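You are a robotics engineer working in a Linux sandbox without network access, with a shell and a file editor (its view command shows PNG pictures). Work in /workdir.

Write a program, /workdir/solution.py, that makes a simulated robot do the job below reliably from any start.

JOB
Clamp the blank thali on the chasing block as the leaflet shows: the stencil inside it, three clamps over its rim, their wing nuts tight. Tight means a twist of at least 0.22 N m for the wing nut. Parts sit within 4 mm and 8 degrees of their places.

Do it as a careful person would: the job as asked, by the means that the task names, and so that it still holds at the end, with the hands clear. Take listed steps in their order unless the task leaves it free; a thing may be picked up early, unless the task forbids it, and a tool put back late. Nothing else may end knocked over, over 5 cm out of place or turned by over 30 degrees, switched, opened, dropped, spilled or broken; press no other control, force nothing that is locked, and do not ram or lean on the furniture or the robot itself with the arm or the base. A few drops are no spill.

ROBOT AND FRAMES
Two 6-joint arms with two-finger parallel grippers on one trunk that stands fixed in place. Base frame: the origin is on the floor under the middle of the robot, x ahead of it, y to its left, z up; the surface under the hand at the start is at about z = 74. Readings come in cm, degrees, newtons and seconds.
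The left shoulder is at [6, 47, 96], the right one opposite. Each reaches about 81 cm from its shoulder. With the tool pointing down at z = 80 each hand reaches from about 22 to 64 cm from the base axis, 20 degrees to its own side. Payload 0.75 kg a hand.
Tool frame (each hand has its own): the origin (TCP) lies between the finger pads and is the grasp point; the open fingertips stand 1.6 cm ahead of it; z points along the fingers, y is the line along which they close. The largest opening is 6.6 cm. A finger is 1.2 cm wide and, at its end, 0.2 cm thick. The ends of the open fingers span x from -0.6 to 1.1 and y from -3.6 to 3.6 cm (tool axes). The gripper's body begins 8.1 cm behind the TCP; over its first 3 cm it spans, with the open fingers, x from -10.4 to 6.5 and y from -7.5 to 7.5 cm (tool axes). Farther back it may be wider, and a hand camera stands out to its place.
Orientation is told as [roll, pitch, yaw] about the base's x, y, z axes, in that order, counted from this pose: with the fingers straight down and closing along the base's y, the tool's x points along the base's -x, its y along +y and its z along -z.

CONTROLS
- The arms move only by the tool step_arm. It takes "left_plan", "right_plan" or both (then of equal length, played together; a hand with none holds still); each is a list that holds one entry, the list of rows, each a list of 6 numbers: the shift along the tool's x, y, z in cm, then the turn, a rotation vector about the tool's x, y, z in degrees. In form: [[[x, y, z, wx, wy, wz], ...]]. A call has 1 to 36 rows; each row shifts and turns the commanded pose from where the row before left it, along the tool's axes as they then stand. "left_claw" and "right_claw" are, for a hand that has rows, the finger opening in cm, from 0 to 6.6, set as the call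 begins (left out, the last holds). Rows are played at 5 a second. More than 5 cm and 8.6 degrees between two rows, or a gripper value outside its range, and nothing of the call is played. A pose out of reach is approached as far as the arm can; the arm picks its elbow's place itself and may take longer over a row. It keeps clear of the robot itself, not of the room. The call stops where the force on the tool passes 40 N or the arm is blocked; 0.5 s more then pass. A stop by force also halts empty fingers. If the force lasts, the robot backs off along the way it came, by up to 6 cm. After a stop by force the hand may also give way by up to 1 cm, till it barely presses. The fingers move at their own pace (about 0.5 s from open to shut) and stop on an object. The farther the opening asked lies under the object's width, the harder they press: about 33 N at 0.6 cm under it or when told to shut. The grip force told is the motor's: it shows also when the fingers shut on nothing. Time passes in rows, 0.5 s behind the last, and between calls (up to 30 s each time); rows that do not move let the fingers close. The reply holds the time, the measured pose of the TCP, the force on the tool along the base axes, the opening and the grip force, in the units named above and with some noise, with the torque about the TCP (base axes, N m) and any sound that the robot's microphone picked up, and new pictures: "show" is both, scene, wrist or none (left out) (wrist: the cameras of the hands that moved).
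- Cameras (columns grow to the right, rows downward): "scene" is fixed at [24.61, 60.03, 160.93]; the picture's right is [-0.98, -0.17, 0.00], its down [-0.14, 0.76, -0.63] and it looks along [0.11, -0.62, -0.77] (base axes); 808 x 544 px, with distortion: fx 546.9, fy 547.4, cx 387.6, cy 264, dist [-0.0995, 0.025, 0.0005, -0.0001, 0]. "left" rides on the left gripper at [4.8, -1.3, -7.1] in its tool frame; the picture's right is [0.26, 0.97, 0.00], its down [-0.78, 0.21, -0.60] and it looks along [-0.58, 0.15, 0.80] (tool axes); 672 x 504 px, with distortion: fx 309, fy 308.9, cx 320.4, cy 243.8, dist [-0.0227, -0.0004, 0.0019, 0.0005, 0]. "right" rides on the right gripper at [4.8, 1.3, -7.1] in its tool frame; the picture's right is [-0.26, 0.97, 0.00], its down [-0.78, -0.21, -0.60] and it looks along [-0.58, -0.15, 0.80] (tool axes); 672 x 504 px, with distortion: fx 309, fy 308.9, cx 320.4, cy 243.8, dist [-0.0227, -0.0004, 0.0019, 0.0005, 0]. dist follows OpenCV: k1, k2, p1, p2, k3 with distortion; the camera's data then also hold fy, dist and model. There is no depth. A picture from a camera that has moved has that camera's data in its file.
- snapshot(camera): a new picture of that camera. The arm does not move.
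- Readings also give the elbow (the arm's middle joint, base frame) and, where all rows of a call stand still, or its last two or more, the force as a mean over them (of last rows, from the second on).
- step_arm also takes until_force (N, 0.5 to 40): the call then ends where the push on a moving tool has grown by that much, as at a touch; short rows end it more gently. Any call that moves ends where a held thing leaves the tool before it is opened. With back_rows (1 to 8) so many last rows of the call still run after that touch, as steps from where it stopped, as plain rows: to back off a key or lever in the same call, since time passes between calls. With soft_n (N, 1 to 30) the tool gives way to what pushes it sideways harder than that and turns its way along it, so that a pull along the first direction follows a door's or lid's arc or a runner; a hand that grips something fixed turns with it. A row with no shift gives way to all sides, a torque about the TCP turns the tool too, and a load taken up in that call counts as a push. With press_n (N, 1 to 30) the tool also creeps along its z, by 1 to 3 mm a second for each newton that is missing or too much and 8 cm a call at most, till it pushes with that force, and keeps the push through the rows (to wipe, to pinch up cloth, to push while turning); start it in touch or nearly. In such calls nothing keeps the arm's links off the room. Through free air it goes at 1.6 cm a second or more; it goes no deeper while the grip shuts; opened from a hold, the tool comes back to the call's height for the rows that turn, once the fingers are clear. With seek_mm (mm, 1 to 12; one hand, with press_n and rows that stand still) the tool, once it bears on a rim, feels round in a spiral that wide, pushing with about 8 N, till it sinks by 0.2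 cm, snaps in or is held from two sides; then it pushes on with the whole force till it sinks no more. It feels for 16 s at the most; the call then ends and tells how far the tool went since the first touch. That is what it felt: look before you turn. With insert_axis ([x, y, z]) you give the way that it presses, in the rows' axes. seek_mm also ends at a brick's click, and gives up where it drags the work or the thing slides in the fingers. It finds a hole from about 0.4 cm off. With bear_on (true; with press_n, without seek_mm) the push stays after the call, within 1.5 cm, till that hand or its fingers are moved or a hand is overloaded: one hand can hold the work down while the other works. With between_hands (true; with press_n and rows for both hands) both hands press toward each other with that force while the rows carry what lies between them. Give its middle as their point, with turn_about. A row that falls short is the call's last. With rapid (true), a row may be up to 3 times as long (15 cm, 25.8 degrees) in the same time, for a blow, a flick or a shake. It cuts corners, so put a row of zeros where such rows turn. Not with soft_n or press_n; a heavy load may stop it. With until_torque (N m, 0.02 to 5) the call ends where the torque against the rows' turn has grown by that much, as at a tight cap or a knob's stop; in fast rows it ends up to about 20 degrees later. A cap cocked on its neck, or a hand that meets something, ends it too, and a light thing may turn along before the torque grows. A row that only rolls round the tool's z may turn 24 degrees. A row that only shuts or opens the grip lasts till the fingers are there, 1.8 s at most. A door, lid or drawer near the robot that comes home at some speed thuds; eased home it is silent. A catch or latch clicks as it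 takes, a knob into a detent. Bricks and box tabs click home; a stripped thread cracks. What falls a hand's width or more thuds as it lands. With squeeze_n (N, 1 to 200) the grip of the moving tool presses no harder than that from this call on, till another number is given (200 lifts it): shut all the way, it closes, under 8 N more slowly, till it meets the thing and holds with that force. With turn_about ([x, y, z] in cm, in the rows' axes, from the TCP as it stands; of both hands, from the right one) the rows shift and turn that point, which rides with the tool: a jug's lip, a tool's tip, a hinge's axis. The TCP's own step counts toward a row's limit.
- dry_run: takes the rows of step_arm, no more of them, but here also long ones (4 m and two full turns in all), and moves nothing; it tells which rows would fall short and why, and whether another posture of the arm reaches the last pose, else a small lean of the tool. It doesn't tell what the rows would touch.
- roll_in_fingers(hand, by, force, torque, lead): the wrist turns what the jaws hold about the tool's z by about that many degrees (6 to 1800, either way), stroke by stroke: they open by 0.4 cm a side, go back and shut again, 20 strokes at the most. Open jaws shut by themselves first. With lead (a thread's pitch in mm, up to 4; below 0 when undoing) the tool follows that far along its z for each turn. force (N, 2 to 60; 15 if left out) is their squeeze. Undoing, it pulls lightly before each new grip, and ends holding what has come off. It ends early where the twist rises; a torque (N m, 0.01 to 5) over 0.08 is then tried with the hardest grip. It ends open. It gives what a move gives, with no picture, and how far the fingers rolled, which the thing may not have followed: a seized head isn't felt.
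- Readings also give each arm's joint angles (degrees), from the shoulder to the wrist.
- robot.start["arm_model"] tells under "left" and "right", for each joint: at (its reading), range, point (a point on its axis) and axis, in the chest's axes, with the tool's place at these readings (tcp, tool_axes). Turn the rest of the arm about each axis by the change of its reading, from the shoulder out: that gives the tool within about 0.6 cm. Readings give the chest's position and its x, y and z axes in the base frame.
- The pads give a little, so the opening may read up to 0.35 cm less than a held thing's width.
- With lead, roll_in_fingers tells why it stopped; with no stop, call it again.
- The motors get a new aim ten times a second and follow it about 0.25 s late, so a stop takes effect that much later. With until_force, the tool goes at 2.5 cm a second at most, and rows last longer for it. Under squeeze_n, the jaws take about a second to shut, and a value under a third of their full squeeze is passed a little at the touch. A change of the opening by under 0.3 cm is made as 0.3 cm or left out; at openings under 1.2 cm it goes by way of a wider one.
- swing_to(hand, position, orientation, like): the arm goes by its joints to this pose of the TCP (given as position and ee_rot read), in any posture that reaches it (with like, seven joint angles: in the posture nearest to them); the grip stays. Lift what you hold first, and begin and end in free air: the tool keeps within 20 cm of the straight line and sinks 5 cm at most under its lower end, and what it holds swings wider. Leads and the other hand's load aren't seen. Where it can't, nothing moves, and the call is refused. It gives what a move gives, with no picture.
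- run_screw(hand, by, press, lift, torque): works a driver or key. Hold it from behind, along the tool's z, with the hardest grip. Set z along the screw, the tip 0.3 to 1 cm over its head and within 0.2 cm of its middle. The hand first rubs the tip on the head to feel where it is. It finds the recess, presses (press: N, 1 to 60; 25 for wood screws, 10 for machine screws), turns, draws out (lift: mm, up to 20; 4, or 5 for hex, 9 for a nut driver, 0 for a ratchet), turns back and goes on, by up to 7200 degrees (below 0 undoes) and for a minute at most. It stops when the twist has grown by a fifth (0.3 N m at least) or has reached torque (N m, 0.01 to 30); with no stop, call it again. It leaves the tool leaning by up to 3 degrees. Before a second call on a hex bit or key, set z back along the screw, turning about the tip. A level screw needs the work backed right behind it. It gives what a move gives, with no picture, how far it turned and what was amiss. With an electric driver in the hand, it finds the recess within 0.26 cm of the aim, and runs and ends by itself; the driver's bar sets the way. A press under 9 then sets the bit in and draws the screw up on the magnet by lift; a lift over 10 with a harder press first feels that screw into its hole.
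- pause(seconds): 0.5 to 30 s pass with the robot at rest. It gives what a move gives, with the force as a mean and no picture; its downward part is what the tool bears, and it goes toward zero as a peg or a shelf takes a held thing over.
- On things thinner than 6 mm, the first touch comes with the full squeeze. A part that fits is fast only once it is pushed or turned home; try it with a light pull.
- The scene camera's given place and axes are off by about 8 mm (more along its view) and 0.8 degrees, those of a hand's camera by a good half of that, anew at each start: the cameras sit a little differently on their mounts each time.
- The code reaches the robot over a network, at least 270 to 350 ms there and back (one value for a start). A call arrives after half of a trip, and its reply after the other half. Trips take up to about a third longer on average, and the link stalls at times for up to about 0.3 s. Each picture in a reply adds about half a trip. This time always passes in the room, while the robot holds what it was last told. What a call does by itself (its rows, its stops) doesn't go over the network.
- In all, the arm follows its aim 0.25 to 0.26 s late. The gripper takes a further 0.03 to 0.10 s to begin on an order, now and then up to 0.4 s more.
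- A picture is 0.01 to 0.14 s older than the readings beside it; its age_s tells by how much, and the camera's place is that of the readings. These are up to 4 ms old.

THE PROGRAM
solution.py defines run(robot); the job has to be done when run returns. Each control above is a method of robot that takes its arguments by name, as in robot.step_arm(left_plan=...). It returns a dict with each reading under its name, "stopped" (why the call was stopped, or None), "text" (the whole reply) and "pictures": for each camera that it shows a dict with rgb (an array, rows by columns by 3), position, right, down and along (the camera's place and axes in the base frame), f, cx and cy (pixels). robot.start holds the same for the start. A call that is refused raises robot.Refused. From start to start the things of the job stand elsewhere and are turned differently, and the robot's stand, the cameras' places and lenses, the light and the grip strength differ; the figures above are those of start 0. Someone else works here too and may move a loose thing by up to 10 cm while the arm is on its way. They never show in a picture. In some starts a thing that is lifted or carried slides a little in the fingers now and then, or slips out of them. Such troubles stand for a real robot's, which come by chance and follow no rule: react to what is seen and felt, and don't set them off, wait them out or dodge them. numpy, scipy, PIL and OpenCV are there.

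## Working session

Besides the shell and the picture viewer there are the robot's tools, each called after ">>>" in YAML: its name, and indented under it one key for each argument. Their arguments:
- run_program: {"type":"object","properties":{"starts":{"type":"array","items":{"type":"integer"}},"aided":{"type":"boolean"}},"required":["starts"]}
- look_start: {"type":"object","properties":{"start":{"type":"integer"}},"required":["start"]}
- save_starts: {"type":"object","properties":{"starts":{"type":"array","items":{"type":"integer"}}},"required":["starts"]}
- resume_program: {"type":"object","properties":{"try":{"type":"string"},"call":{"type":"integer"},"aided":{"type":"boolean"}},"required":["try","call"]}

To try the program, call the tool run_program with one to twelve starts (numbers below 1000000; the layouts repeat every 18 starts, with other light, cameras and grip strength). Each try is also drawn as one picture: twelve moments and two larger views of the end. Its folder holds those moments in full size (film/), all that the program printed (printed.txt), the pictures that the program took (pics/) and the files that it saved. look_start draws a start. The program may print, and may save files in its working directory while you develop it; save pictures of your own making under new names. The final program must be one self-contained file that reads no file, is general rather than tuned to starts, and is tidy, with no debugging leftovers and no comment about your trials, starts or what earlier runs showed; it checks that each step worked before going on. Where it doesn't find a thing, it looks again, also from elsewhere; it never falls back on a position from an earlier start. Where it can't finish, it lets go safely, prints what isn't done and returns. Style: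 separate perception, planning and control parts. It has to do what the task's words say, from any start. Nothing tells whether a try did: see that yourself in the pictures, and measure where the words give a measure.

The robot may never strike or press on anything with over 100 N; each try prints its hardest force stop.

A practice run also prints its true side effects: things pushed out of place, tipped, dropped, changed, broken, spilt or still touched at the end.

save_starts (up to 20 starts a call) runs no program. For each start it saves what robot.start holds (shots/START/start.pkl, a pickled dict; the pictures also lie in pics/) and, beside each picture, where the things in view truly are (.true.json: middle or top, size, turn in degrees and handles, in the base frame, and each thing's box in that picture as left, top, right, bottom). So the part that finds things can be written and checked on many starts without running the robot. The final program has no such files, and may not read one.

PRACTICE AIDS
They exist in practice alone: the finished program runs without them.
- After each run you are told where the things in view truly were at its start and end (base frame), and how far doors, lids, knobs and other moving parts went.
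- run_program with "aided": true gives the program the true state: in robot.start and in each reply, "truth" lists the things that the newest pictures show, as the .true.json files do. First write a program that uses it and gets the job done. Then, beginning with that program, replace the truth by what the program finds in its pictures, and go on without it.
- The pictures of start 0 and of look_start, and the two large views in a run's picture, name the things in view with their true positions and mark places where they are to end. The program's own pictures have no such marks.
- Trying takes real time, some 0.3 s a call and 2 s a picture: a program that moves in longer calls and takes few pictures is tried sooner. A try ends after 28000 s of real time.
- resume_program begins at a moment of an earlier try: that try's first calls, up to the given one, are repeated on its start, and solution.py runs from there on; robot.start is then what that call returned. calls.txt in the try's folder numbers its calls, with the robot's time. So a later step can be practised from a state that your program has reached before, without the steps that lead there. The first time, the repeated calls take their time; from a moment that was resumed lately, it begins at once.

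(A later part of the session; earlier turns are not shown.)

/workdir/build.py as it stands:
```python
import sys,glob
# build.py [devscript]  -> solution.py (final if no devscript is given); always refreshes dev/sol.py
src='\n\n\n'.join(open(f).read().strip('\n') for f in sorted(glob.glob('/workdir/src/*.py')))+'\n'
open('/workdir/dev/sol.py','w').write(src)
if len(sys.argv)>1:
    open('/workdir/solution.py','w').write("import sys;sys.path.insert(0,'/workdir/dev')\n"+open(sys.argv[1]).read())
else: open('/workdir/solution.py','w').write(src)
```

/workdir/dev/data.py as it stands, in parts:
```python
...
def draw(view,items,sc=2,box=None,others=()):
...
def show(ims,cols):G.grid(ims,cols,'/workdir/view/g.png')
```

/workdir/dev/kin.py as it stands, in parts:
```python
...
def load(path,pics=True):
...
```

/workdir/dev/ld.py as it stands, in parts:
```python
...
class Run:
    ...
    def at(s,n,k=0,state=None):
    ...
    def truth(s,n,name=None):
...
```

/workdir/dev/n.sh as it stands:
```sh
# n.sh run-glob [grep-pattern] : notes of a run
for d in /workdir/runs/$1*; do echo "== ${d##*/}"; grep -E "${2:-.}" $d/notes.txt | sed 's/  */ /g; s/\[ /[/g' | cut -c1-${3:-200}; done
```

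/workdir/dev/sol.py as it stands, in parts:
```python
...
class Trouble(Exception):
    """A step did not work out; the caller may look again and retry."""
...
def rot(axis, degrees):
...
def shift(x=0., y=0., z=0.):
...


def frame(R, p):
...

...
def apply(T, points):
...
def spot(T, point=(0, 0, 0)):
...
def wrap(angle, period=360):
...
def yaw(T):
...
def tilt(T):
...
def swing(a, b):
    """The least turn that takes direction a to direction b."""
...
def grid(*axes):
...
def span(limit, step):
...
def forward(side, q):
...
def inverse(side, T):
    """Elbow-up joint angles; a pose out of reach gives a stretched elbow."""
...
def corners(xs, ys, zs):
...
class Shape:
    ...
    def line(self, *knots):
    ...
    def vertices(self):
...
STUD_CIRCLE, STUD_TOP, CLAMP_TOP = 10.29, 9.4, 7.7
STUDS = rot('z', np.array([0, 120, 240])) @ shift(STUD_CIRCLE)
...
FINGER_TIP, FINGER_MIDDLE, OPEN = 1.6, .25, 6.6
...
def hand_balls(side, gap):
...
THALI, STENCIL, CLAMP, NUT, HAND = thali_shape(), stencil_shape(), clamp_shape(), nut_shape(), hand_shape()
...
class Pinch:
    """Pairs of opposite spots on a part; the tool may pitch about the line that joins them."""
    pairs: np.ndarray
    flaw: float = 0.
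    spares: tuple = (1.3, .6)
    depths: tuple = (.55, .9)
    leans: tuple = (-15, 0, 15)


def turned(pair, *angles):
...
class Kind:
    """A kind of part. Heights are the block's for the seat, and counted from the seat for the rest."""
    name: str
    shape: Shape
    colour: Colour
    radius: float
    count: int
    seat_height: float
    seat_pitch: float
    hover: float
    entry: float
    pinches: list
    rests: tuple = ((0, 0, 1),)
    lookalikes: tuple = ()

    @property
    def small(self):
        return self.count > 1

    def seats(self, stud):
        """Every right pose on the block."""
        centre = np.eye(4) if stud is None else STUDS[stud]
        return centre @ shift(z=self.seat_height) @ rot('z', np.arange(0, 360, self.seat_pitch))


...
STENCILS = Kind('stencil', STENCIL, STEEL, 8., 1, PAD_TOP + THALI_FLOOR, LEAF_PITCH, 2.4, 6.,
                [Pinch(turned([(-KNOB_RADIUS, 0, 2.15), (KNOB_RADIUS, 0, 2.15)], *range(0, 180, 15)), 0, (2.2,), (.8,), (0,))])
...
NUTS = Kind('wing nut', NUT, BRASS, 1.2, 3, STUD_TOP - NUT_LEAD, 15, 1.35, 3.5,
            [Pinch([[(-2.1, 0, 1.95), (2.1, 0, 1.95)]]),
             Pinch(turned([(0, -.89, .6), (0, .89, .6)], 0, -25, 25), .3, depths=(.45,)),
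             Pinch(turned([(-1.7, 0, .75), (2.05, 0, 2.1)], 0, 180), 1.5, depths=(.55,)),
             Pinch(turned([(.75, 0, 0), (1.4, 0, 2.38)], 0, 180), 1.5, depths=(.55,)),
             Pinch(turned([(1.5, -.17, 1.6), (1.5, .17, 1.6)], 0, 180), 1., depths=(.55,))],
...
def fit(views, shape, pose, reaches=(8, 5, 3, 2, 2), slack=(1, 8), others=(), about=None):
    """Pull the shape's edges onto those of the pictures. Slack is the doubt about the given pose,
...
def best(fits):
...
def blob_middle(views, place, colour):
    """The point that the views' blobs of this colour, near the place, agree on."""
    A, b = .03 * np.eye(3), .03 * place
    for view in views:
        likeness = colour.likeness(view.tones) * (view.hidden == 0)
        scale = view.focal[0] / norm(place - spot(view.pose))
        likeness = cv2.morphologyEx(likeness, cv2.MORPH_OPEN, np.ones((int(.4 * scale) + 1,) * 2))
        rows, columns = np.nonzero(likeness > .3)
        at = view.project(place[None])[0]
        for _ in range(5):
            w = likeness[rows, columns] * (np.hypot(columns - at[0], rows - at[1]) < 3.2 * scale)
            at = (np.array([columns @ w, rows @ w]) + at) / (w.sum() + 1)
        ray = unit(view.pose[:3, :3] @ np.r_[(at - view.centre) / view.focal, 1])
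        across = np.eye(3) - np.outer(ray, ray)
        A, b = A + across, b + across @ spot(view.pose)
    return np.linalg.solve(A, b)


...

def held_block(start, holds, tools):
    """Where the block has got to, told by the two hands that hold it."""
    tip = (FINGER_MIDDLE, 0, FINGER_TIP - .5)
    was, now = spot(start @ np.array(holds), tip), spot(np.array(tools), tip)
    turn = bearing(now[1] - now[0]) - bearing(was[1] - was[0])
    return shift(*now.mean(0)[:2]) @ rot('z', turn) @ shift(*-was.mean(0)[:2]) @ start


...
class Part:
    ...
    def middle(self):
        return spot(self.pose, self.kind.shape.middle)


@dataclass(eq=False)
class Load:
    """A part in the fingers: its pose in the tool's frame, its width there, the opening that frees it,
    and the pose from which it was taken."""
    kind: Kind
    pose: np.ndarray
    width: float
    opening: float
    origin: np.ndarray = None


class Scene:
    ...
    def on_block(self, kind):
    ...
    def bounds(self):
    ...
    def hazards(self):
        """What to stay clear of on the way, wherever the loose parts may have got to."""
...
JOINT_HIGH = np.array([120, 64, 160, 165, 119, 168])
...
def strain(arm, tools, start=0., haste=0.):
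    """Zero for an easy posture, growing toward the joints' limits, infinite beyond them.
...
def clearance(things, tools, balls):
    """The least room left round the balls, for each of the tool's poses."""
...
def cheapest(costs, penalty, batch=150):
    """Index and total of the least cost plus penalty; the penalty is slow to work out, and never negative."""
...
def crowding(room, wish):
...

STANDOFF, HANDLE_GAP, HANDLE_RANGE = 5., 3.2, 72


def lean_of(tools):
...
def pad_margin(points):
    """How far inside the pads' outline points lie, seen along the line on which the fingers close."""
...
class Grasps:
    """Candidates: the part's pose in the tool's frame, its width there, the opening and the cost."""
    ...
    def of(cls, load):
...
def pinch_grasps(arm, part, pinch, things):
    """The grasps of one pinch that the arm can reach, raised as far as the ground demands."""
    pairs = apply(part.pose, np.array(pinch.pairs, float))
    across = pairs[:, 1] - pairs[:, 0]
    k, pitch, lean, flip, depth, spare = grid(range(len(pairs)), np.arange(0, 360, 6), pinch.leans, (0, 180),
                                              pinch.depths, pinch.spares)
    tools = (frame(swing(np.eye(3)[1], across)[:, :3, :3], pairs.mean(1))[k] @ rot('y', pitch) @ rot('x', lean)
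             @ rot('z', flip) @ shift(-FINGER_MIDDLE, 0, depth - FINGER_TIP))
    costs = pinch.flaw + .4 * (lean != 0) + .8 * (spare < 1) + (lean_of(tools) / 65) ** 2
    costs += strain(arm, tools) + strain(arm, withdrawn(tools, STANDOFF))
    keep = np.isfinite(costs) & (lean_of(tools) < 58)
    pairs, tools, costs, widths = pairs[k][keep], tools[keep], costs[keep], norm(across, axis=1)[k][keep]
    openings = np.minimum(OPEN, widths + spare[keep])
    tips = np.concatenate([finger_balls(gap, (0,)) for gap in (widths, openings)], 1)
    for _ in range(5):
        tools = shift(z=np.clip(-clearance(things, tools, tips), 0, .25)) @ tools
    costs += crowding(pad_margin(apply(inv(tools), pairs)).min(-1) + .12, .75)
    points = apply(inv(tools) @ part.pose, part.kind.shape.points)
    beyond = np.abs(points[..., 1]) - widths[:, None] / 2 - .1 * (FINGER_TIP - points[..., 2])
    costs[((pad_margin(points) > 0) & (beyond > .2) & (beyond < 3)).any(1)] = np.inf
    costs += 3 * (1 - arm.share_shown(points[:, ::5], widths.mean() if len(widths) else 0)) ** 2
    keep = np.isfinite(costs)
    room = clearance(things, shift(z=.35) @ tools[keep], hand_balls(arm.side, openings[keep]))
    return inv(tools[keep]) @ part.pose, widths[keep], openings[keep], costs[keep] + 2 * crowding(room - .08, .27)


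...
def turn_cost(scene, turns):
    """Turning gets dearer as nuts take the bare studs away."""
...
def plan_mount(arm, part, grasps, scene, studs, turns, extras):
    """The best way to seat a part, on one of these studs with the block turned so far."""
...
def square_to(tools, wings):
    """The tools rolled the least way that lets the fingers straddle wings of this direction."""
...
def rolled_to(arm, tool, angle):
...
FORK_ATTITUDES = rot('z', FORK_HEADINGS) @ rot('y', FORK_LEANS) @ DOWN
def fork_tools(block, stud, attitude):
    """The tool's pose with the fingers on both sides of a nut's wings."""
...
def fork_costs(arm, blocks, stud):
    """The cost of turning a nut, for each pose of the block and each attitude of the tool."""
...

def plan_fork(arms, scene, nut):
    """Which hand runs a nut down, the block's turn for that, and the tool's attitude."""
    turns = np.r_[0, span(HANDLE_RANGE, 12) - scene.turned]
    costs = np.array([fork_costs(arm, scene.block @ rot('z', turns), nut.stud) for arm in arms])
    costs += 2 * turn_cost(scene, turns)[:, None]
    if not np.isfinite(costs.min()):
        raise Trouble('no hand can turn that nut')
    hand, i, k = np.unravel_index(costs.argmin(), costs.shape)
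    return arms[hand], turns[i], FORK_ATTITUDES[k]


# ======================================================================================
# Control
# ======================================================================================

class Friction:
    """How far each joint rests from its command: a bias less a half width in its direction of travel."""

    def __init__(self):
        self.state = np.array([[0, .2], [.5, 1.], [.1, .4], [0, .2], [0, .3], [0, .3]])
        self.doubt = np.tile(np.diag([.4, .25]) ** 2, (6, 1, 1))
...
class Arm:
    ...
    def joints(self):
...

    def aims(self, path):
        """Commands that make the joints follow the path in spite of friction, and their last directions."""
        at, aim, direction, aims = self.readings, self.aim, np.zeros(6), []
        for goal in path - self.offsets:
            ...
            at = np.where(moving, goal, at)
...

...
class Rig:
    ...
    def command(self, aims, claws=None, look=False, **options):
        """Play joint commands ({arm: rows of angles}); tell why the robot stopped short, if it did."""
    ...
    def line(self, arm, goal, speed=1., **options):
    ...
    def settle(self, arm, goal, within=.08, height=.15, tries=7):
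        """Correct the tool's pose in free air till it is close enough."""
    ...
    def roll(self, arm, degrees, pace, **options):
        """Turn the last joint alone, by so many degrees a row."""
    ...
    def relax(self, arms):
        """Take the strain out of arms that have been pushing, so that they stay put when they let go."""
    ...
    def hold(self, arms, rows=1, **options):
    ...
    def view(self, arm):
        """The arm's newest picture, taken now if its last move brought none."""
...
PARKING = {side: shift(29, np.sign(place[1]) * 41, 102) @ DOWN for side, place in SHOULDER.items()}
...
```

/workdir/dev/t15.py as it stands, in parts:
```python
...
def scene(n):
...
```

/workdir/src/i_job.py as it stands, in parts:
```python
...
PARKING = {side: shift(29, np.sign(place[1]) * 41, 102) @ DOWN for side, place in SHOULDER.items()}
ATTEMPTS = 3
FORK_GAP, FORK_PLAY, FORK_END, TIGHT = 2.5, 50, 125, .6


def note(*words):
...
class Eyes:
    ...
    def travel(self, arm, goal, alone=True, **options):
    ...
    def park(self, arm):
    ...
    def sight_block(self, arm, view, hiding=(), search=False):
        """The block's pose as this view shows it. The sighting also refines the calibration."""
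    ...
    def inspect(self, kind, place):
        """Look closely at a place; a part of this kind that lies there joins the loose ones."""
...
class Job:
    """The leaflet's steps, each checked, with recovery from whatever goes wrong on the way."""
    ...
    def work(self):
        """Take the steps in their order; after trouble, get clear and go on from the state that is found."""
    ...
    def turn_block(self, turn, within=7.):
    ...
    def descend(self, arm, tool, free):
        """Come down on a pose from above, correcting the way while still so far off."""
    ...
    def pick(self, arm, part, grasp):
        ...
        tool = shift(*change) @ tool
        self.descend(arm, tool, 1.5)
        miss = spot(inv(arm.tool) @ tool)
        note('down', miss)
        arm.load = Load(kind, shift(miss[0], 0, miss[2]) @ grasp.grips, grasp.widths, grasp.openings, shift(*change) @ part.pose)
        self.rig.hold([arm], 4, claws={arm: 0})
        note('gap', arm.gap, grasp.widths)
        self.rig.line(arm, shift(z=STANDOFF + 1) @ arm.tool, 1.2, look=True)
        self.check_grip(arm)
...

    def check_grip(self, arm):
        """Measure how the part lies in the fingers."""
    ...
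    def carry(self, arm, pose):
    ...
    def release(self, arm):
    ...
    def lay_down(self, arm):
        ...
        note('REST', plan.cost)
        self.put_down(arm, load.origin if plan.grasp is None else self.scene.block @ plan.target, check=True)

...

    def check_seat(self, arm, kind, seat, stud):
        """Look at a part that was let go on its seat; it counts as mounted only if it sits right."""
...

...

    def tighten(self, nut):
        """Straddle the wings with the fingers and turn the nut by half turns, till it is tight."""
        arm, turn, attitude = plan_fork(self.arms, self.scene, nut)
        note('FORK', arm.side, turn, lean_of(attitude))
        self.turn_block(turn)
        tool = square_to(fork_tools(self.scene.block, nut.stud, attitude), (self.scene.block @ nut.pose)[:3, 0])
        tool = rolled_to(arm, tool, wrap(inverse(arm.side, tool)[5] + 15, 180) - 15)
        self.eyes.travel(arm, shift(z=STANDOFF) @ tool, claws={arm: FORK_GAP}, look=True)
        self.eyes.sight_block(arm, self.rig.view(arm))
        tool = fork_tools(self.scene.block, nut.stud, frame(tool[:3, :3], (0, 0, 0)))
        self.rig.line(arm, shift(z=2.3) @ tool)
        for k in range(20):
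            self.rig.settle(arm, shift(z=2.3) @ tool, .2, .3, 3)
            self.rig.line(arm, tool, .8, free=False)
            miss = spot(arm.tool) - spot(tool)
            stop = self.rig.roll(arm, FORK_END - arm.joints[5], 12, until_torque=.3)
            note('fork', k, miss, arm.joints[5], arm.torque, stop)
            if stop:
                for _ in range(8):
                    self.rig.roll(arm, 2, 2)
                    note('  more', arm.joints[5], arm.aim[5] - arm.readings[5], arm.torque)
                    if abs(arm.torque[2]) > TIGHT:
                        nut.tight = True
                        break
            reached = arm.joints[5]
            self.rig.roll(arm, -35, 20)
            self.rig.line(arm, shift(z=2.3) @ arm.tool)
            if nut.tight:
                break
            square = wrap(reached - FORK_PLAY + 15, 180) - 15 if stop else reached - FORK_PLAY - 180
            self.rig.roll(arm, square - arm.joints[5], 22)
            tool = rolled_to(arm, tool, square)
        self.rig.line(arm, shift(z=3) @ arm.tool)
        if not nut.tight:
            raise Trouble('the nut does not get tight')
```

View /workdir/view/g.png

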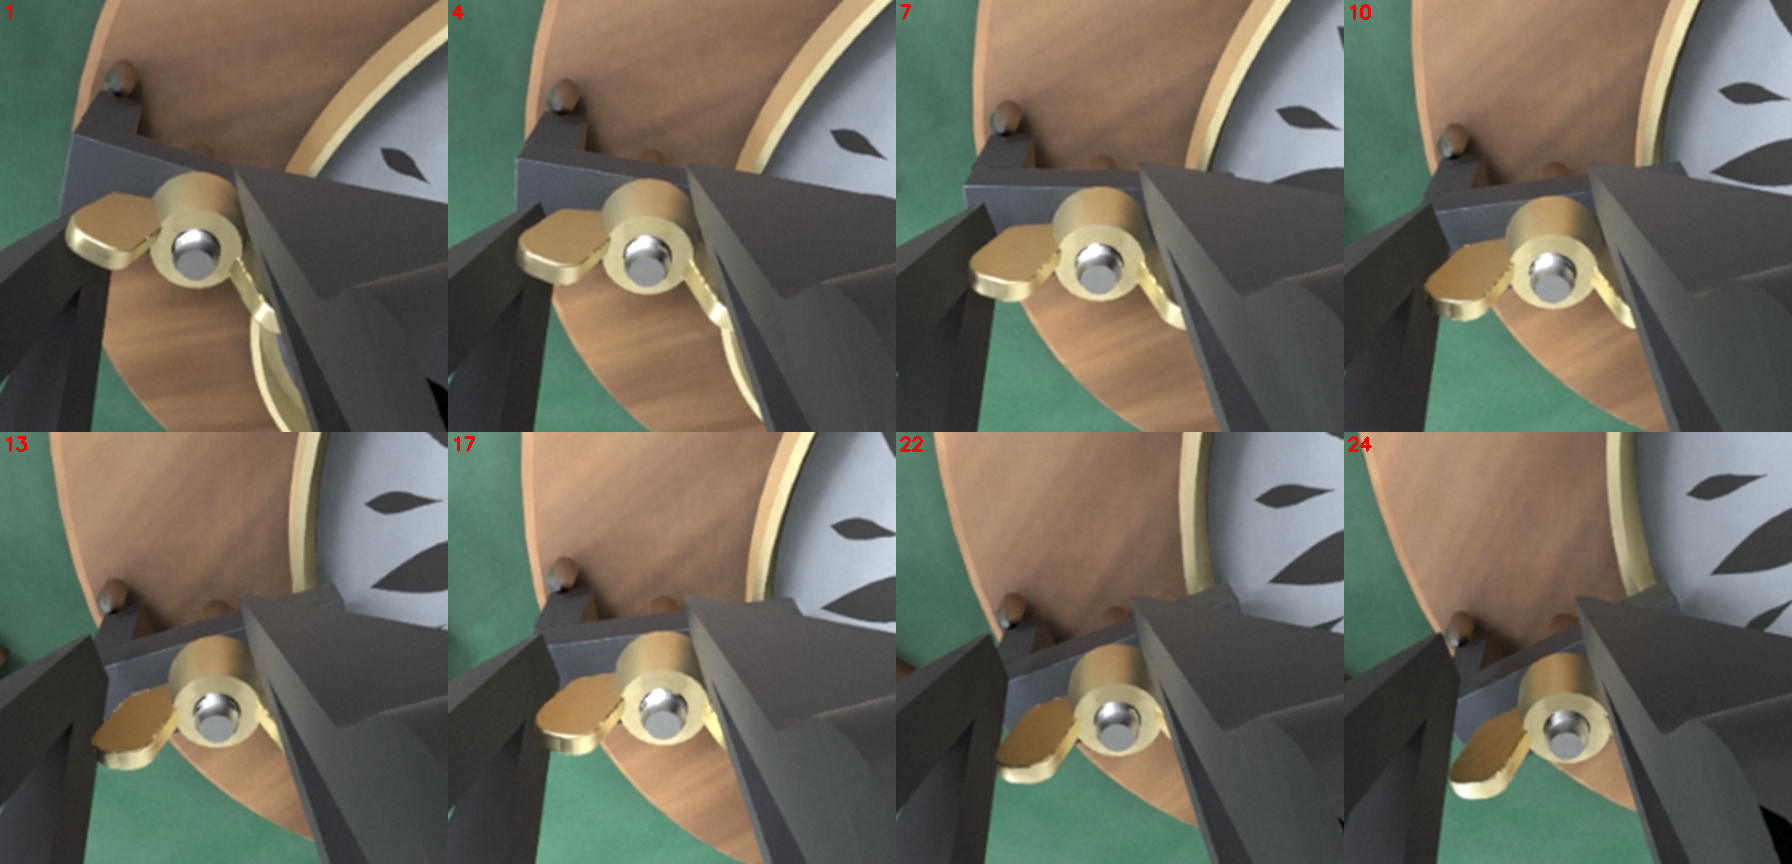

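```bash
cd /workdir && python3 - <<'EOF'
import sys;sys.path.insert(0,'dev');from ed import *
sub('c','''    leans: tuple = (-15, 0, 15)
''','''    leans: tuple = (-15, 0, 15)
    slides: tuple = (0,)
''')
sub('c','''[Pinch([[(-2.1, 0, 1.95), (2.1, 0, 1.95)]]),''','''[Pinch([[(-2.1, 0, 1.85), (2.1, 0, 1.85)]], depths=(.8,), leans=span(21, 7), slides=span(.4, .2)),''')
cut('g','    k, pitch, lean, flip, depth, spare = grid','    costs += strain(arm, tools)','''    k, pitch, lean, flip, slide, depth, spare = grid(range(len(pairs)), np.arange(0, 360, 6), pinch.leans, (0, 180),
                                                     pinch.slides, pinch.depths, pinch.spares)
    tools = (frame(swing(np.eye(3)[1], across)[:, :3, :3], pairs.mean(1))[k] @ rot('y', pitch) @ rot('x', lean)
             @ rot('z', flip) @ shift(slide - FINGER_MIDDLE, 0, depth - FINGER_TIP))
    costs = pinch.flaw + (lean / 24) ** 2 + .8 * (spare < 1) + (lean_of(tools) / 65) ** 2
''')
sub('g','''    for _ in range(5):
        tools = shift(z=np.clip(-clearance(things, tools, tips), 0, .25)) @ tools
    costs += crowding(pad_margin(apply(inv(tools), pairs)).min(-1) + .12, .75)
''','''    for _ in range(5):
        tools = shift(z=np.clip(-clearance(things, tools, tips), 0, .25)) @ tools
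    costs += 2 * crowding(pad_margin(apply(inv(tools), pairs)) + .12, .75).sum(-1)
''')
sub('e','''    and the pose from which it was taken."""''','''    and the tool's pose when it was taken."""''')
sub('e','''def held_block(''','''def nut_in(view, stud, guess, others):
    """The pose of a nut on its stud, which may have turned any way from the guess."""
    def fitted(turn):
        pose = shift(*spot(stud)[:2], guess[2, 3]) @ rot('z', yaw(guess) + turn)
        return fit([view], NUT, pose, (9, 6, 4, 3, 2), ((.12, .12, .3), (3, 3, 20)), others)

    found = fitted(0)
    return found if found.quality > .66 else best(map(fitted, span(75, 15)))


def held_block(''')
cut('g','def plan_fork(',None,'''def plan_fork(arms, scene, nut):
    """Which hand runs a nut down, the block's turn for that, and the tool's attitude."""
    turns = np.r_[0, span(HANDLE_RANGE, 12) - scene.turned]
    costs = np.array([fork_costs(arm, scene.block @ rot('z', turns), nut.stud) for arm in arms])
    costs += 2 * turn_cost(scene, turns)[:, None]

    def hemmed(index):
        hand, i, k = np.unravel_index(index, costs.shape)
        turn = scene.block @ rot('z', turns[i]) @ inv(scene.block)
        tool = fork_tools(turn @ scene.block, nut.stud, FORK_ATTITUDES[k])
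        sweep = rolled_to(arms[hand], tool, span(FORK_END, 25))
        things = scene.bounds() + [(shape, turn @ pose) for shape, pose in scene.work(nut)[1:]]
        return crowding(clearance(things, sweep, hand_balls(arms[hand].side, FORK_GAP)[8:]).min() + .2, .6)

    choice, _ = cheapest(costs.ravel(), lambda some: np.array([hemmed(index) for index in some]), 10)
    if choice is None:
        raise Trouble('no hand can turn that nut')
    hand, i, k = np.unravel_index(choice, costs.shape)
    return arms[hand], turns[i], FORK_ATTITUDES[k]
''')
sub('g','''STANDOFF, HANDLE_GAP, HANDLE_RANGE = 5., 3.2, 72
''','''STANDOFF, HANDLE_GAP, HANDLE_RANGE = 5., 3.2, 72
FORK_GAP, FORK_PLAY, FORK_END, FORK_LIFT = 2.4, 50, 125, 2.3
''')
sub('i','''FORK_GAP, FORK_PLAY, FORK_END, TIGHT = 2.5, 50, 125, .6
''','''TIGHT = .6
''')
sub('h','''    def aims(self, path):''','''    @property
    def twisting(self):
        """The torque against a clockwise roll of the tool."""
        return -self.torque @ self.tool[:3, 2]

    def aims(self, path):''')
sub('i','''        self.descend(arm, tool, 1.5)
        miss = spot(inv(arm.tool) @ tool)
        note('down', miss)
        arm.load = Load(kind, shift(miss[0], 0, miss[2]) @ grasp.grips, grasp.widths, grasp.openings, shift(*change) @ part.pose)
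        self.rig.hold([arm], 4, claws={arm: 0})
        note('gap', arm.gap, grasp.widths)
''','''        self.descend(arm, shift(z=-.2) @ tool, 1.7)
        miss = spot(inv(arm.tool) @ tool)
        note('down', spot(arm.tool) - spot(tool))
        self.rig.hold([arm], 4, claws={arm: 0})
        note('gap', arm.gap, grasp.widths, [pad_margin(apply(grasp.grips, np.array(p.pairs, float))).min(-1).max().round(2) for p in kind.pinches])
        if arm.gap < .08 or abs(arm.gap + .1 - grasp.widths) > .45:
            self.rig.hold([arm], 3, claws={arm: grasp.openings})
            raise Trouble(f'the fingers miss the {kind.name}')
        arm.load = Load(kind, shift(miss[0], 0, miss[2]) @ grasp.grips, grasp.widths, grasp.openings, arm.tool)
''')
cut('i','        self.put_down(arm, load.origin if','    def check_seat','''        if plan.grasp is None:
            return self.put_down(arm, load.origin)
        pose = self.scene.block @ plan.target
        self.carry(arm, shift(z=STANDOFF) @ pose)
        self.check_grip(arm)
        self.put_down(arm, pose @ inv(load.pose))

    def put_down(self, arm, tool):
        """Set the load down with the tool at about this pose, and see how it has come to lie."""
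        kind = arm.load.kind
        if norm(spot(arm.tool) - spot(tool)) > STANDOFF + 2:
            self.eyes.travel(arm, shift(z=STANDOFF) @ tool)
        self.rig.line(arm, tool, .8, free=False)
        place = spot(arm.tool @ arm.load.pose, kind.shape.middle)
        self.release(arm)
        self.eyes.inspect(kind, place)

''')
cut('i','    def tighten(',None,'''    def tighten(self, nut):
        """Straddle the wings with the fingers and turn the nut by half turns, till it is tight."""
        arm, turn, attitude = plan_fork(self.arms, self.scene, nut)
        note('FORK', arm.side, turn, lean_of(attitude))
        self.turn_block(turn)
        self.eyes.travel(arm, shift(z=STANDOFF) @ self.fork_pose(arm, nut, attitude), claws={arm: FORK_GAP})
        self.eyes.sight_block(arm, self.rig.view(arm))
        for k in range(30):
            self.rig.line(arm, shift(z=FORK_LIFT) @ self.fork_pose(arm, nut, attitude), look=True)
            lagging = self.sight_nut(arm, nut) > 45
            tool = self.fork_pose(arm, nut, attitude)
            self.rig.roll(arm, inverse(arm.side, tool)[5] - arm.joints[5], 22)
            self.rig.settle(arm, shift(z=FORK_LIFT) @ tool, .2, .3, 3)
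            self.rig.line(arm, tool, .8, free=False)
            start, miss = arm.joints[5], spot(arm.tool) - spot(tool)
            stop = lagging and nut.down or self.rig.roll(arm, FORK_END - start, 12, until_torque=.25)
            note('fork', k, miss, start, arm.joints[5], arm.twisting, str(stop)[:40])
            nut.pose = nut.pose @ rot('z', min(start + FORK_PLAY - arm.joints[5], 0))
            self.rig.roll(arm, max(start - arm.joints[5], -30), 15)
            nut.tight = bool(stop) and nut.down and self.wring(arm, nut)
            self.rig.line(arm, shift(z=FORK_LIFT + 3 * nut.tight) @ arm.tool)
            if nut.tight:
                return
            self.rig.roll(arm, inverse(arm.side, self.fork_pose(arm, nut, attitude))[5] - arm.joints[5], 22)
        raise Trouble('the nut does not get tight')

    def fork_pose(self, arm, nut, attitude):
        """The tool's pose for the start of a stroke: square to the wings, with the wrist wound back."""
        tool = square_to(fork_tools(self.scene.block, nut.stud, attitude), (self.scene.block @ nut.pose)[:3, 0])
        return rolled_to(arm, tool, wrap(inverse(arm.side, tool)[5] + 60, 180) - 60)

    def sight_nut(self, arm, nut):
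        """Renew a mounted nut's pose; tell how far it is turned from where it was thought to be."""
        self.eyes.sight_block(arm, self.rig.view(arm))
        block = self.scene.block
        seen = nut_in(self.rig.view(arm), block @ STUDS[nut.stud], block @ nut.pose, self.scene.work(nut))
        pose, off = inv(block) @ seen.pose, wrap(yaw(inv(block @ nut.pose) @ seen.pose), 180)
        note('nut', seen.quality, off, spot(inv(STUDS[nut.stud]) @ pose), tilt(pose))
        if seen.quality < .4 or tilt(pose) > 12:
            self.scene.mounted.remove(nut)
            raise Trouble('the nut has left its stud')
        nut.pose = STUDS[nut.stud] @ shift(z=pose[2, 3]) @ rot('z', yaw(inv(STUDS[nut.stud]) @ pose))
        return abs(off)

    def wring(self, arm, nut):
        """Pinch the nut's body and twist it about the stud; tell whether it got tight."""
        self.rig.line(arm, shift(z=-.4) @ arm.tool, free=False)
        self.rig.hold([arm], 3, claws={arm: 0})
        self.rig.relax([arm])
        axis, start, turned = shift(*spot(self.scene.block @ STUDS[nut.stud])), forward(arm.side, arm.aim + arm.offsets), 0
        while arm.twisting < TIGHT and turned < 90:
            turned += 4 if arm.twisting < .25 else 2
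            aim = inverse(arm.side, axis @ rot('z', -turned) @ inv(axis) @ start)
            stop = aim[5] > JOINT_HIGH[5] or self.rig.command({arm: np.array([aim, aim]) - arm.offsets})
            note('  wring', turned, arm.joints[5], arm.gap, arm.twisting, arm.torque[2], stop)
            if stop:
                break
        tight = arm.twisting >= TIGHT
        self.rig.relax([arm])
        self.rig.hold([arm], 2, claws={arm: FORK_GAP})
        return tight
''')
sub('e','''        return spot(self.pose, self.kind.shape.middle)
''','''        return spot(self.pose, self.kind.shape.middle)

    @property
    def down(self):
        """Whether a mounted nut has come close to its clamp."""
        return self.pose[2, 3] < CLAMP_TOP + .3
''')
EOF
cat > dev/x3.py <<'EOF'
from dbg import *
sol.LOUD=('TROUBLE','CRASH','END')
@guarded
def run(robot,note):
    job=robot.job=Job(robot);job.work()
    for a in job.arms:job.eyes.park(a)
    note('END',len(job.scene.mounted),sum(p.tight for p in job.scene.mounted),job.scene.turned,time.process_time())
EOF
sed -i 's/^ATTEMPTS = 3/ATTEMPTS = 6/' src/i_job.py; python3 build.py dev/x3.py && python3 -c "
import sys;sys.path.insert(0,'dev');import sol"
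```

```text
(no output)
```

>>> run_program:
  starts: [5,0]
  aided: true

```text
start 5: the program ran to its end; ended at 1589 s after 545 calls; force stops 3, the hardest at 40 N; side effects: none; picture: runs/023_start5/film.png
truly, at the start (base frame, cm): chasing block middle [51.0, -3.8, 79.9], turned -92.0 degrees; blank brass thali middle [59.1, 26.0, 76.2], turned -94.0 degrees; leaf stencil middle [59.5, -36.8, 76.9], turned -95.0 degrees; step clamp middle [44.0, -20.4, 75.8], turned -82.0 degrees; step clamp middle [33.9, -28.8, 75.2], turned -65.0 degrees; step clamp middle [38.2, -40.4, 75.1], turned -164.0 degrees; wing nut middle [43.0, 14.8, 76.0], turned 113.0 degrees; wing nut middle [42.6, 24.1, 76.0], turned -19.0 degrees; wing nut middle [37.2, 14.9, 75.9], turned -94.0 degrees; chasing set board middle [50.5, -3.7, 76.2], turned -92.0 degrees
truly, at the end (base frame, cm): chasing block middle [52.3, 5.5, 79.9], turned -13.0 degrees; blank brass thali middle [52.0, 5.4, 81.0], turned -93.0 degrees; leaf stencil middle [52.0, 5.3, 82.0], turned 13.0 degrees; step clamp middle [59.7, -1.6, 81.3], turned -42.0 degrees; step clamp middle [54.7, 15.5, 81.3], turned 80.0 degrees; step clamp middle [42.4, 2.5, 81.3], turned -160.0 degrees; wing nut middle [57.9, 18.6, 76.4], turned -21.0 degrees; wing nut middle [54.6, 15.5, 84.4], turned -32.0 degrees; wing nut middle [37.6, 14.9, 76.0], turned -92.0 degrees
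208 TROUBLE no free way there
378 TROUBLE the nut has left its stud
450 TROUBLE the block does not show
454 TROUBLE stopped on the way: stopped in row 6 (left hand): the force on the tool passed its limit at 40 N (the readings are from after the stop); the commanded pose is now the measured one
513 TROUBLE the block does not show
541 TROUBLE stopped on the way: stopped in row 25 (left hand): the force on the tool passed its limit at 40 N (the readings are from after the stop); the commanded pose is now the measured one
545 END 5 0 71.31 106.70

start 0: the program ran to its end; ended at 867 s after 224 calls; force stops 0; side effects: cb stencil is still touched; picture: runs/023_start0/film.png
truly, at the start (base frame, cm): chasing block middle [40.7, -2.1, 79.9], turned -92.0 degrees; blank brass thali middle [47.6, 25.2, 76.2], turned -2.0 degrees; leaf stencil middle [49.0, -35.6, 76.9], turned 60.0 degrees; step clamp middle [36.0, -20.3, 75.8], turned 1.0 degrees; step clamp middle [25.7, -26.1, 75.8], turned 95.0 degrees; step clamp middle [25.6, -36.9, 75.1], turned -55.0 degrees; wing nut middle [24.5, 15.9, 75.0], turned -69.0 degrees; wing nut middle [23.0, 26.3, 74.8], turned -70.0 degrees; wing nut middle [31.1, 18.2, 76.0], turned -132.0 degrees; chasing set board middle [40.2, -2.0, 76.2], turned -92.0 degrees
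truly, at the end (base frame, cm): chasing block middle [40.7, -2.1, 79.9], turned -92.0 degrees; blank brass thali middle [40.7, -2.1, 81.0], turned -24.0 degrees; leaf stencil middle [28.3, -41.5, 101.1], turned 89.0 degrees; step clamp middle [36.0, -20.3, 75.8], turned 1.0 degrees; step clamp middle [25.7, -26.1, 75.8], turned 95.0 degrees; step clamp middle [25.6, -36.9, 75.1], turned -55.0 degrees; wing nut middle [24.5, 15.9, 75.0], turned -69.0 degrees; wing nut middle [23.0, 26.3, 74.8], turned -70.0 degrees; wing nut middle [31.1, 18.2, 76.0], turned -132.0 degrees
79 TROUBLE no free way there
118 TROUBLE no stencil within reach
152 TROUBLE no stencil within reach
169 TROUBLE no free way there
205 TROUBLE no stencil within reach
221 TROUBLE no free way there
224 END 1 0 0.04 67.57
```

```bash
cd /workdir; dev/n.sh 023_start5 '.' 130 | awk '($1>195 && $1<212) || ($1>290 && $1<382)' | grep -v ' block ' | cut -c1-130; dev/n.sh 023_start0 '.' 150 | awk '$1>68 && $1<85'
```

```text
197 handle [0.07 0.07 -0.26]
202 handle [-0.13 0.05 -0.16]
203 gaps [0.73, 0.72]
204 turned None [0.03 0.4 0. 0. 0. -9.51] [-1.8, 19.5, 0.8] [-26.7, -8.1, 6.2]
205 turned None [0.46 -0. 0. 0. 0. 0.49] [-5.5, 27.5, -0.4] [-29.3, -12.0, 7.1]
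208 TROUBLE no free way there
210 PLAN clamp right 1.82 seated True turn 30 at [38.34 -40.27 75.19] 13.32 width 5.30 leans 17.50 11.65
210 STROKE 30.00 [(1, np.float64(16.0)), (2, np.float64(8.0))]
291 lower -0.10 [0. 0.03 -0.49]
292 lower -0.10 [0. 0. -0.19]
293 grip 0.81 132 4.06 [0.01 -0.01 -0.03 -0.91 -1.2 0.08]
293 aim 0.58 150 [-0.01 -0.03 -0.03] [-0. -0.07 0.1 -1.15 0.05 0. ]
297 SEAT wing nut 0.70 [0.05 0.1 0.31 0.11 -0.73 -1.53]
297 FORK left 0.00 21.00
300 nut 0.71 1.21 [-0.04 0.01 8.55] 1.16
303 fork 0 [-0.12 0.05 -0.08] -35.74 108.44 0.12 stopped in row 14 (left hand): the torqu
307 nut 0.62 -12.60 [-0.01 0.03 8.53] 1.17
312 fork 1 [-0.08 -0.13 0.45] -106.08 102.29 0.05 stopped in row 19 (left hand): the torqu
316 nut 0.75 65.79 [0. 0.01 8.39] 1.81
321 fork 2 [-0.04 -0.09 0.09] -15.83 124.60 0.19 None
325 nut 0.67 0.99 [-0.02 -0. 8.52] 1.01
328 fork 3 [-0.04 -0.05 0.47] -104.30 124.30 0.09 None
332 nut 0.68 3.88 [-0.03 0.04 8.47] 0.94
337 fork 4 [-0.01 -0.12 0.67] -109.26 124.09 0.15 None
341 nut 0.69 -12.06 [-0.01 -0.01 8.34] 1.06
345 fork 5 [0.01 0.18 0.1 ] -94.69 115.58 0.08 stopped in row 19 (left hand): the torqu
349 nut 0.66 -15.96 [-0.03 -0.03 8.35] 1.15
353 fork 6 [-0.27 0.15 -0.16] -98.14 112.17 0.06 stopped in row 19 (left hand): the torqu
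357 nut 0.67 -24.30 [-0.05 0.01 8.41] 0.90
360 fork 7 [-0.11 0.1 -0.12] -93.82 106.40 0.17 stopped in row 19 (left hand): the torqu
364 nut 0.73 17.99 [-0.03 -0.01 8.35] 0.81
367 fork 8 [-0.16 0.19 -0.15] -139.98 102.42 0.14 stopped in row 23 (left hand): the torqu
371 nut 0.65 -2.58 [-0.02 0.14 8.25] 1.25
374 fork 9 [-0.21 0.15 -0.59] -125.09 123.91 0.10 None
378 nut 0.31 -35.09 [-0. 0.01 8.02] 2.35
378 TROUBLE the nut has left its stud
71 SEAT thali 0.94 [0.01 -0.09 0.08 -0.05 0.1 8. ]
71 PLAN stencil right 0.65 seated True turn 0 at [49.14 -35.4 76.93] 0.02 width 2.36 leans 12.00 12.00
73 pre 0.96 326 [0.07 -0.01 0.3 ]
77 down [-0.01 -0.02 -0.3 ]
78 gap 2.24 2.36 [np.float64(0.64)]
79 grip 0.92 228 2.24 [0.08 -0. -0.03 0.15 0.09 0.77]
79 mount 0.19 None
79 TROUBLE no free way there
```

```bash
cd /workdir && dev/n.sh 023_start5 '.' 150 | awk '($1>378 && $1<456)' | grep -v ' lower ' | cut -c1-150 | tail -32; cd dev; cat > t19.py <<'EOF'
from ld import *
r=Run('023_start5');ims=[]
for n in (364,371,378):
    v=r.view(n);j=r.at(n);B=j.scene.block;nut=r.at(371).scene.on_block(NUTS)[0] if n==378 else j.scene.on_block(NUTS)[0]
    f=nut_in(v,B@STUDS[nut.stud],B@nut.pose,j.scene.work()[:6]);print(n,f.quality,f.count,yaw(f.pose),r.truth(n,'nut'))
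    ims.append(draw(v,[(NUT,f.pose)],2,(spot(f.pose),260),j.scene.work()[:6]))
show(ims,3)
def why(j,arm,goal):
    other=j.arms[arm is j.arms[0]];balls=hand_balls(arm.side,OPEN)
    if arm.load:balls=np.r_[balls,np.pad(apply(arm.load.pose,arm.load.kind.shape.vertices[::2]),((0,0),(0,1)),constant_values=.3)]
    things=j.scene.hazards()+[(HAND,other.tool)];t=np.linspace(0,1,11)[:,None];q=arm.joints+(inverse(arm.side,goal)-arm.joints)*t
    print(q[0],q[-1])
    for k,th in enumerate(things):
        c=clearance([th],forward(arm.side,q),balls)
        if c.min()<1.5:print(k,c)
j=r.at(208);why(j,j.arms[0],PARKING['left'])
r=Run('023_start0');j=r.at(79,5);a=j.arms[1];p=plan_mount(a,Part(STENCILS,a.tool@a.load.pose),Grasps.of(a.load),j.scene,[None],np.zeros(1),np.zeros(1))
why(j,a,j.scene.block@shift(z=6)@p.target@inv(a.load.pose))
EOF
python3 t19.py
```

```text
395 inspect wing nut [59.25 -1. 81.13] 0.35 [59.6 -0.4 80.53] 24.56
396 inspect wing nut [59.25 -1. 81.13] 0.35 [59.86 -0.84 80.42] 23.42
397 inspect wing nut [59.25 -1. 81.13] 0.31 [59.57 -1.66 80.22] 5.75
400 inspect wing nut [60.25 -5.75 81.13] 0.38 [60.66 -4.3 80.58] 21.01
401 inspect wing nut [60.25 -5.75 81.13] 0.21 [59.63 -4.07 82.62] 51.40
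404 inspect wing nut [60. -3.25 81.13] 0.49 [60.68 -3.12 79.82] 15.39
405 inspect wing nut [60. -3.25 81.13] 0.39 [60.39 -2.88 80.1 ] 11.88
406 inspect wing nut [60. -3.25 81.13] 0.31 [60.29 -3.41 80.65] 13.92
407 inspect wing nut [60. -3.25 81.13] 0.39 [60.53 -3.58 80.11] 13.40
416 inspect wing nut [59. -9.25 81.13] 0.18 [59.96 -5.22 81.74] 9.01
419 inspect wing nut [57.75 1.25 81.13] 0.31 [59.11 0. 81.15] 21.96
420 inspect wing nut [57.75 1.25 81.13] 0.29 [58.83 1.22 80.65] 45.13
423 inspect wing nut [60.25 -5.5 81.13] 0.30 [60.72 -4.24 81.11] 73.18
426 inspect wing nut [60. -2.75 81.13] 0.50 [60.34 -2.04 79.71] 12.66
427 inspect wing nut [60. -2.75 81.13] 0.37 [60.6 -2.63 79.9 ] 31.85
428 inspect wing nut [60. -2.75 81.13] 0.30 [60.54 -2.6 80.42] 39.21
428 PLAN wing nut left 3.11 seated True turn 0.00 at [42.7 14.99 76.05] 94.22 width 4.20 leans 35.66 58.71
430 pre 0.66 154 [0.15 -0.01 0.12]
434 down [0.12 -0.13 0.12]
435 gap 4.10 4.20 [np.float64(0.2), np.float64(-0.83), np.float64(-0.19), np.float64(-0.93), np.float64(0.37)]
436 grip 0.78 129 4.10 [-0.18 0.04 0.19 1.04 -5.13 4.18]
436 mount 1.56 0
437 grip 0.79 129 4.10 [0.02 -0.03 -0.06 -1.03 1.78 -0.47]
437 block 0.46 97 [0.28 -0.25 -0.46 -1.75 -0.82 1.03]
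437 aim 0.37 95 [0.1 -0.09 0.04] [-0.25 -0.21 3.29 1.95 -0.13 0. ]
446 grip 0.77 132 4.10 [0.1 -0.01 -0.06 -0.26 -7.8 0.64]
446 block 0.42 96 [0.13 -0.11 -0.17 -0.9 -0.8 1.94]
446 aim 0.36 84 [0.05 -0.07 0.04] [-0.04 0.03 1.84 -7.28 -0.79 -0.05]
450 grip 0.55 55 0.29 [-0.14 -0.1 0.23 -3.05 39.96 1.26]
450 block 0.35 45 [0.11 -0.03 0.03 -0.18 -0.41 -0.13]
450 TROUBLE the block does not show
454 TROUBLE stopped on the way: stopped in row 6 (left hand): the force on the tool passed its limit at 40 N (the readings are from after the stop); t
364 0.7256777209287789 140 101.41678434633411 [{'name': 'wing nut', 'centre': [43.0, 14.8, 76.0], 'size': [4.3, 1.9, 2.4], 'yaw': 113.0, 'tilt': 97, 'foot_top_z': [74.5, 77.5]}, {'name': 'wing nut', 'centre': [55.0, 5.1, 84.5], 'size': [4.3, 1.9, 2.4], 'yaw': -79.0, 'tilt': 0, 'foot_top_z': [83.3, 85.7]}, {'name': 'wing nut', 'centre': [37.3, 14.9, 75.9], 'size': [4.3, 1.9, 2.4], 'yaw': -94.0, 'tilt': 116, 'foot_top_z': [74.5, 77.3]}]
371 0.6459668597636431 138 -93.55828011559976 [{'name': 'wing nut', 'centre': [43.0, 14.8, 76.0], 'size': [4.3, 1.9, 2.4], 'yaw': 113.0, 'tilt': 97, 'foot_top_z': [74.5, 77.5]}, {'name': 'wing nut', 'centre': [54.8, 5.2, 84.4], 'size': [4.3, 1.9, 2.4], 'yaw': 86.0, 'tilt': 0, 'foot_top_z': [83.2, 85.6]}, {'name': 'wing nut', 'centre': [37.3, 14.9, 75.9], 'size': [4.3, 1.9, 2.4], 'yaw': -94.0, 'tilt': 116, 'foot_top_z': [74.5, 77.3]}]
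378 0.27159873672361895 86 -28.954307471288615 [{'name': 'wing nut', 'centre': [43.0, 14.8, 76.0], 'size': [4.3, 1.9, 2.4], 'yaw': 113.0, 'tilt': 97, 'foot_top_z': [74.5, 77.5]}, {'name': 'wing nut', 'centre': [56.6, 4.3, 84.4], 'size': [4.3, 1.9, 2.4], 'yaw': 27.0, 'tilt': 0, 'foot_top_z': [83.2, 85.6]}, {'name': 'wing nut', 'centre': [37.3, 14.9, 75.9], 'size': [4.3, 1.9, 2.4], 'yaw': -94.0, 'tilt': 116, 'foot_top_z': [74.5, 77.3]}]
[-58.06  63.6   20.73  33.5  102.21 -98.74] [-14.62 -22.46 120.16   0.    82.3  -14.62]
14 [0.93 2.2  2.2  2.2  2.2  2.2  2.2  2.2  2.2  2.2  2.2 ]
[ 19.05  24.97 100.82 -12.44  47.96  56.17] [55.05 41.85 59.44 -8.42 69.74 43.23]
1 [-0.92 -1.38 -1.51 -1.28 -0.69  0.27  1.58  2.2   2.2   2.2   2.2 ]
3 [2.2  2.2  2.2  2.2  2.2  2.2  2.2  2.11 0.26 0.83 1.58]
```

View /workdir/view/g.png

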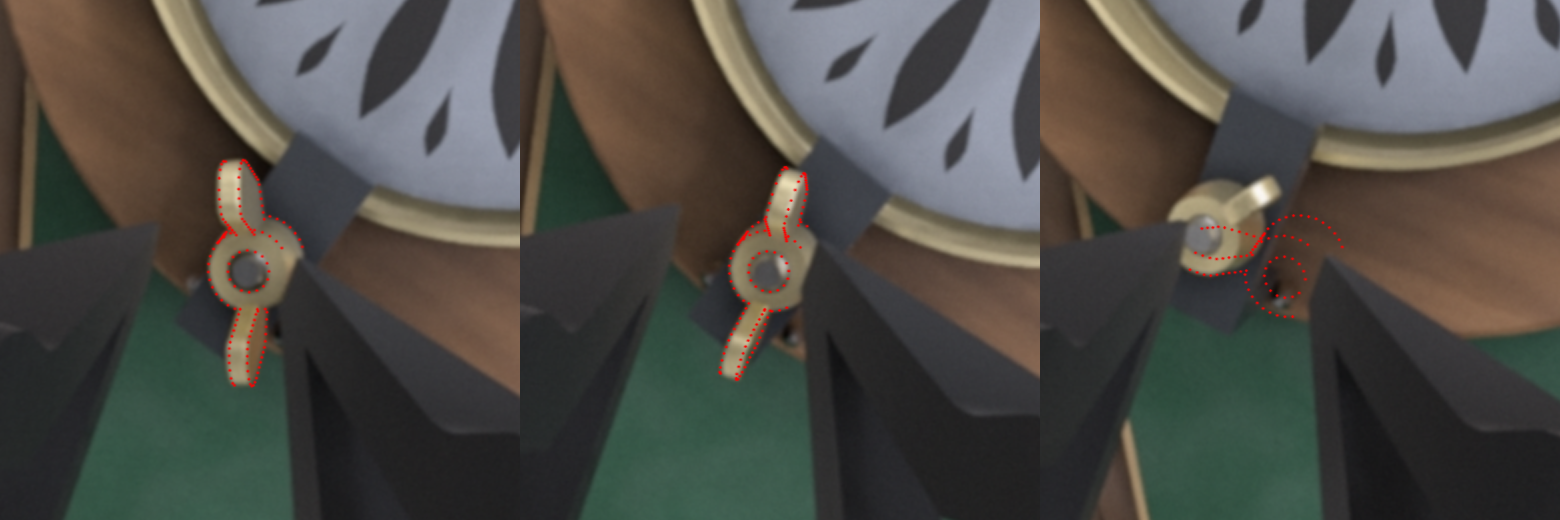

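```bash
cd /workdir && python3 - <<'EOF'
import glob,json,sys
sys.path.insert(0,'dev')
from sol import *
np.set_printoptions(precision=1,suppress=True,linewidth=170)
R=[]
for f in sorted(glob.glob('shots/*/pics/*scene*.true.json')):
    T=json.load(open(f));T=T if isinstance(T,list) else next(v for v in T.values() if isinstance(v,list))
    g=lambda n:[t for t in T if t['name']==n]
    if g('chasing block leaflet') and g('chasing set board'):
        l,b=g('chasing block leaflet')[0],g('chasing set board')[0]
        B=shift(*b['centre'])@rot('z',b['yaw']+90);P=apply(inv(B)@shift(*l['centre'])@rot('z',l['yaw']),corners((-21,21),(-9.65,9.65),(0,)))
        R.append([P[:,0].min(),P[:,1].min(),P[:,1].max()])
R=np.array(R);print(len(R),R.min(0),R.max(0))
EOF
```

```text
7 [ 17.3 -28.9  13.7] [ 20.7 -13.6  31.6]
```

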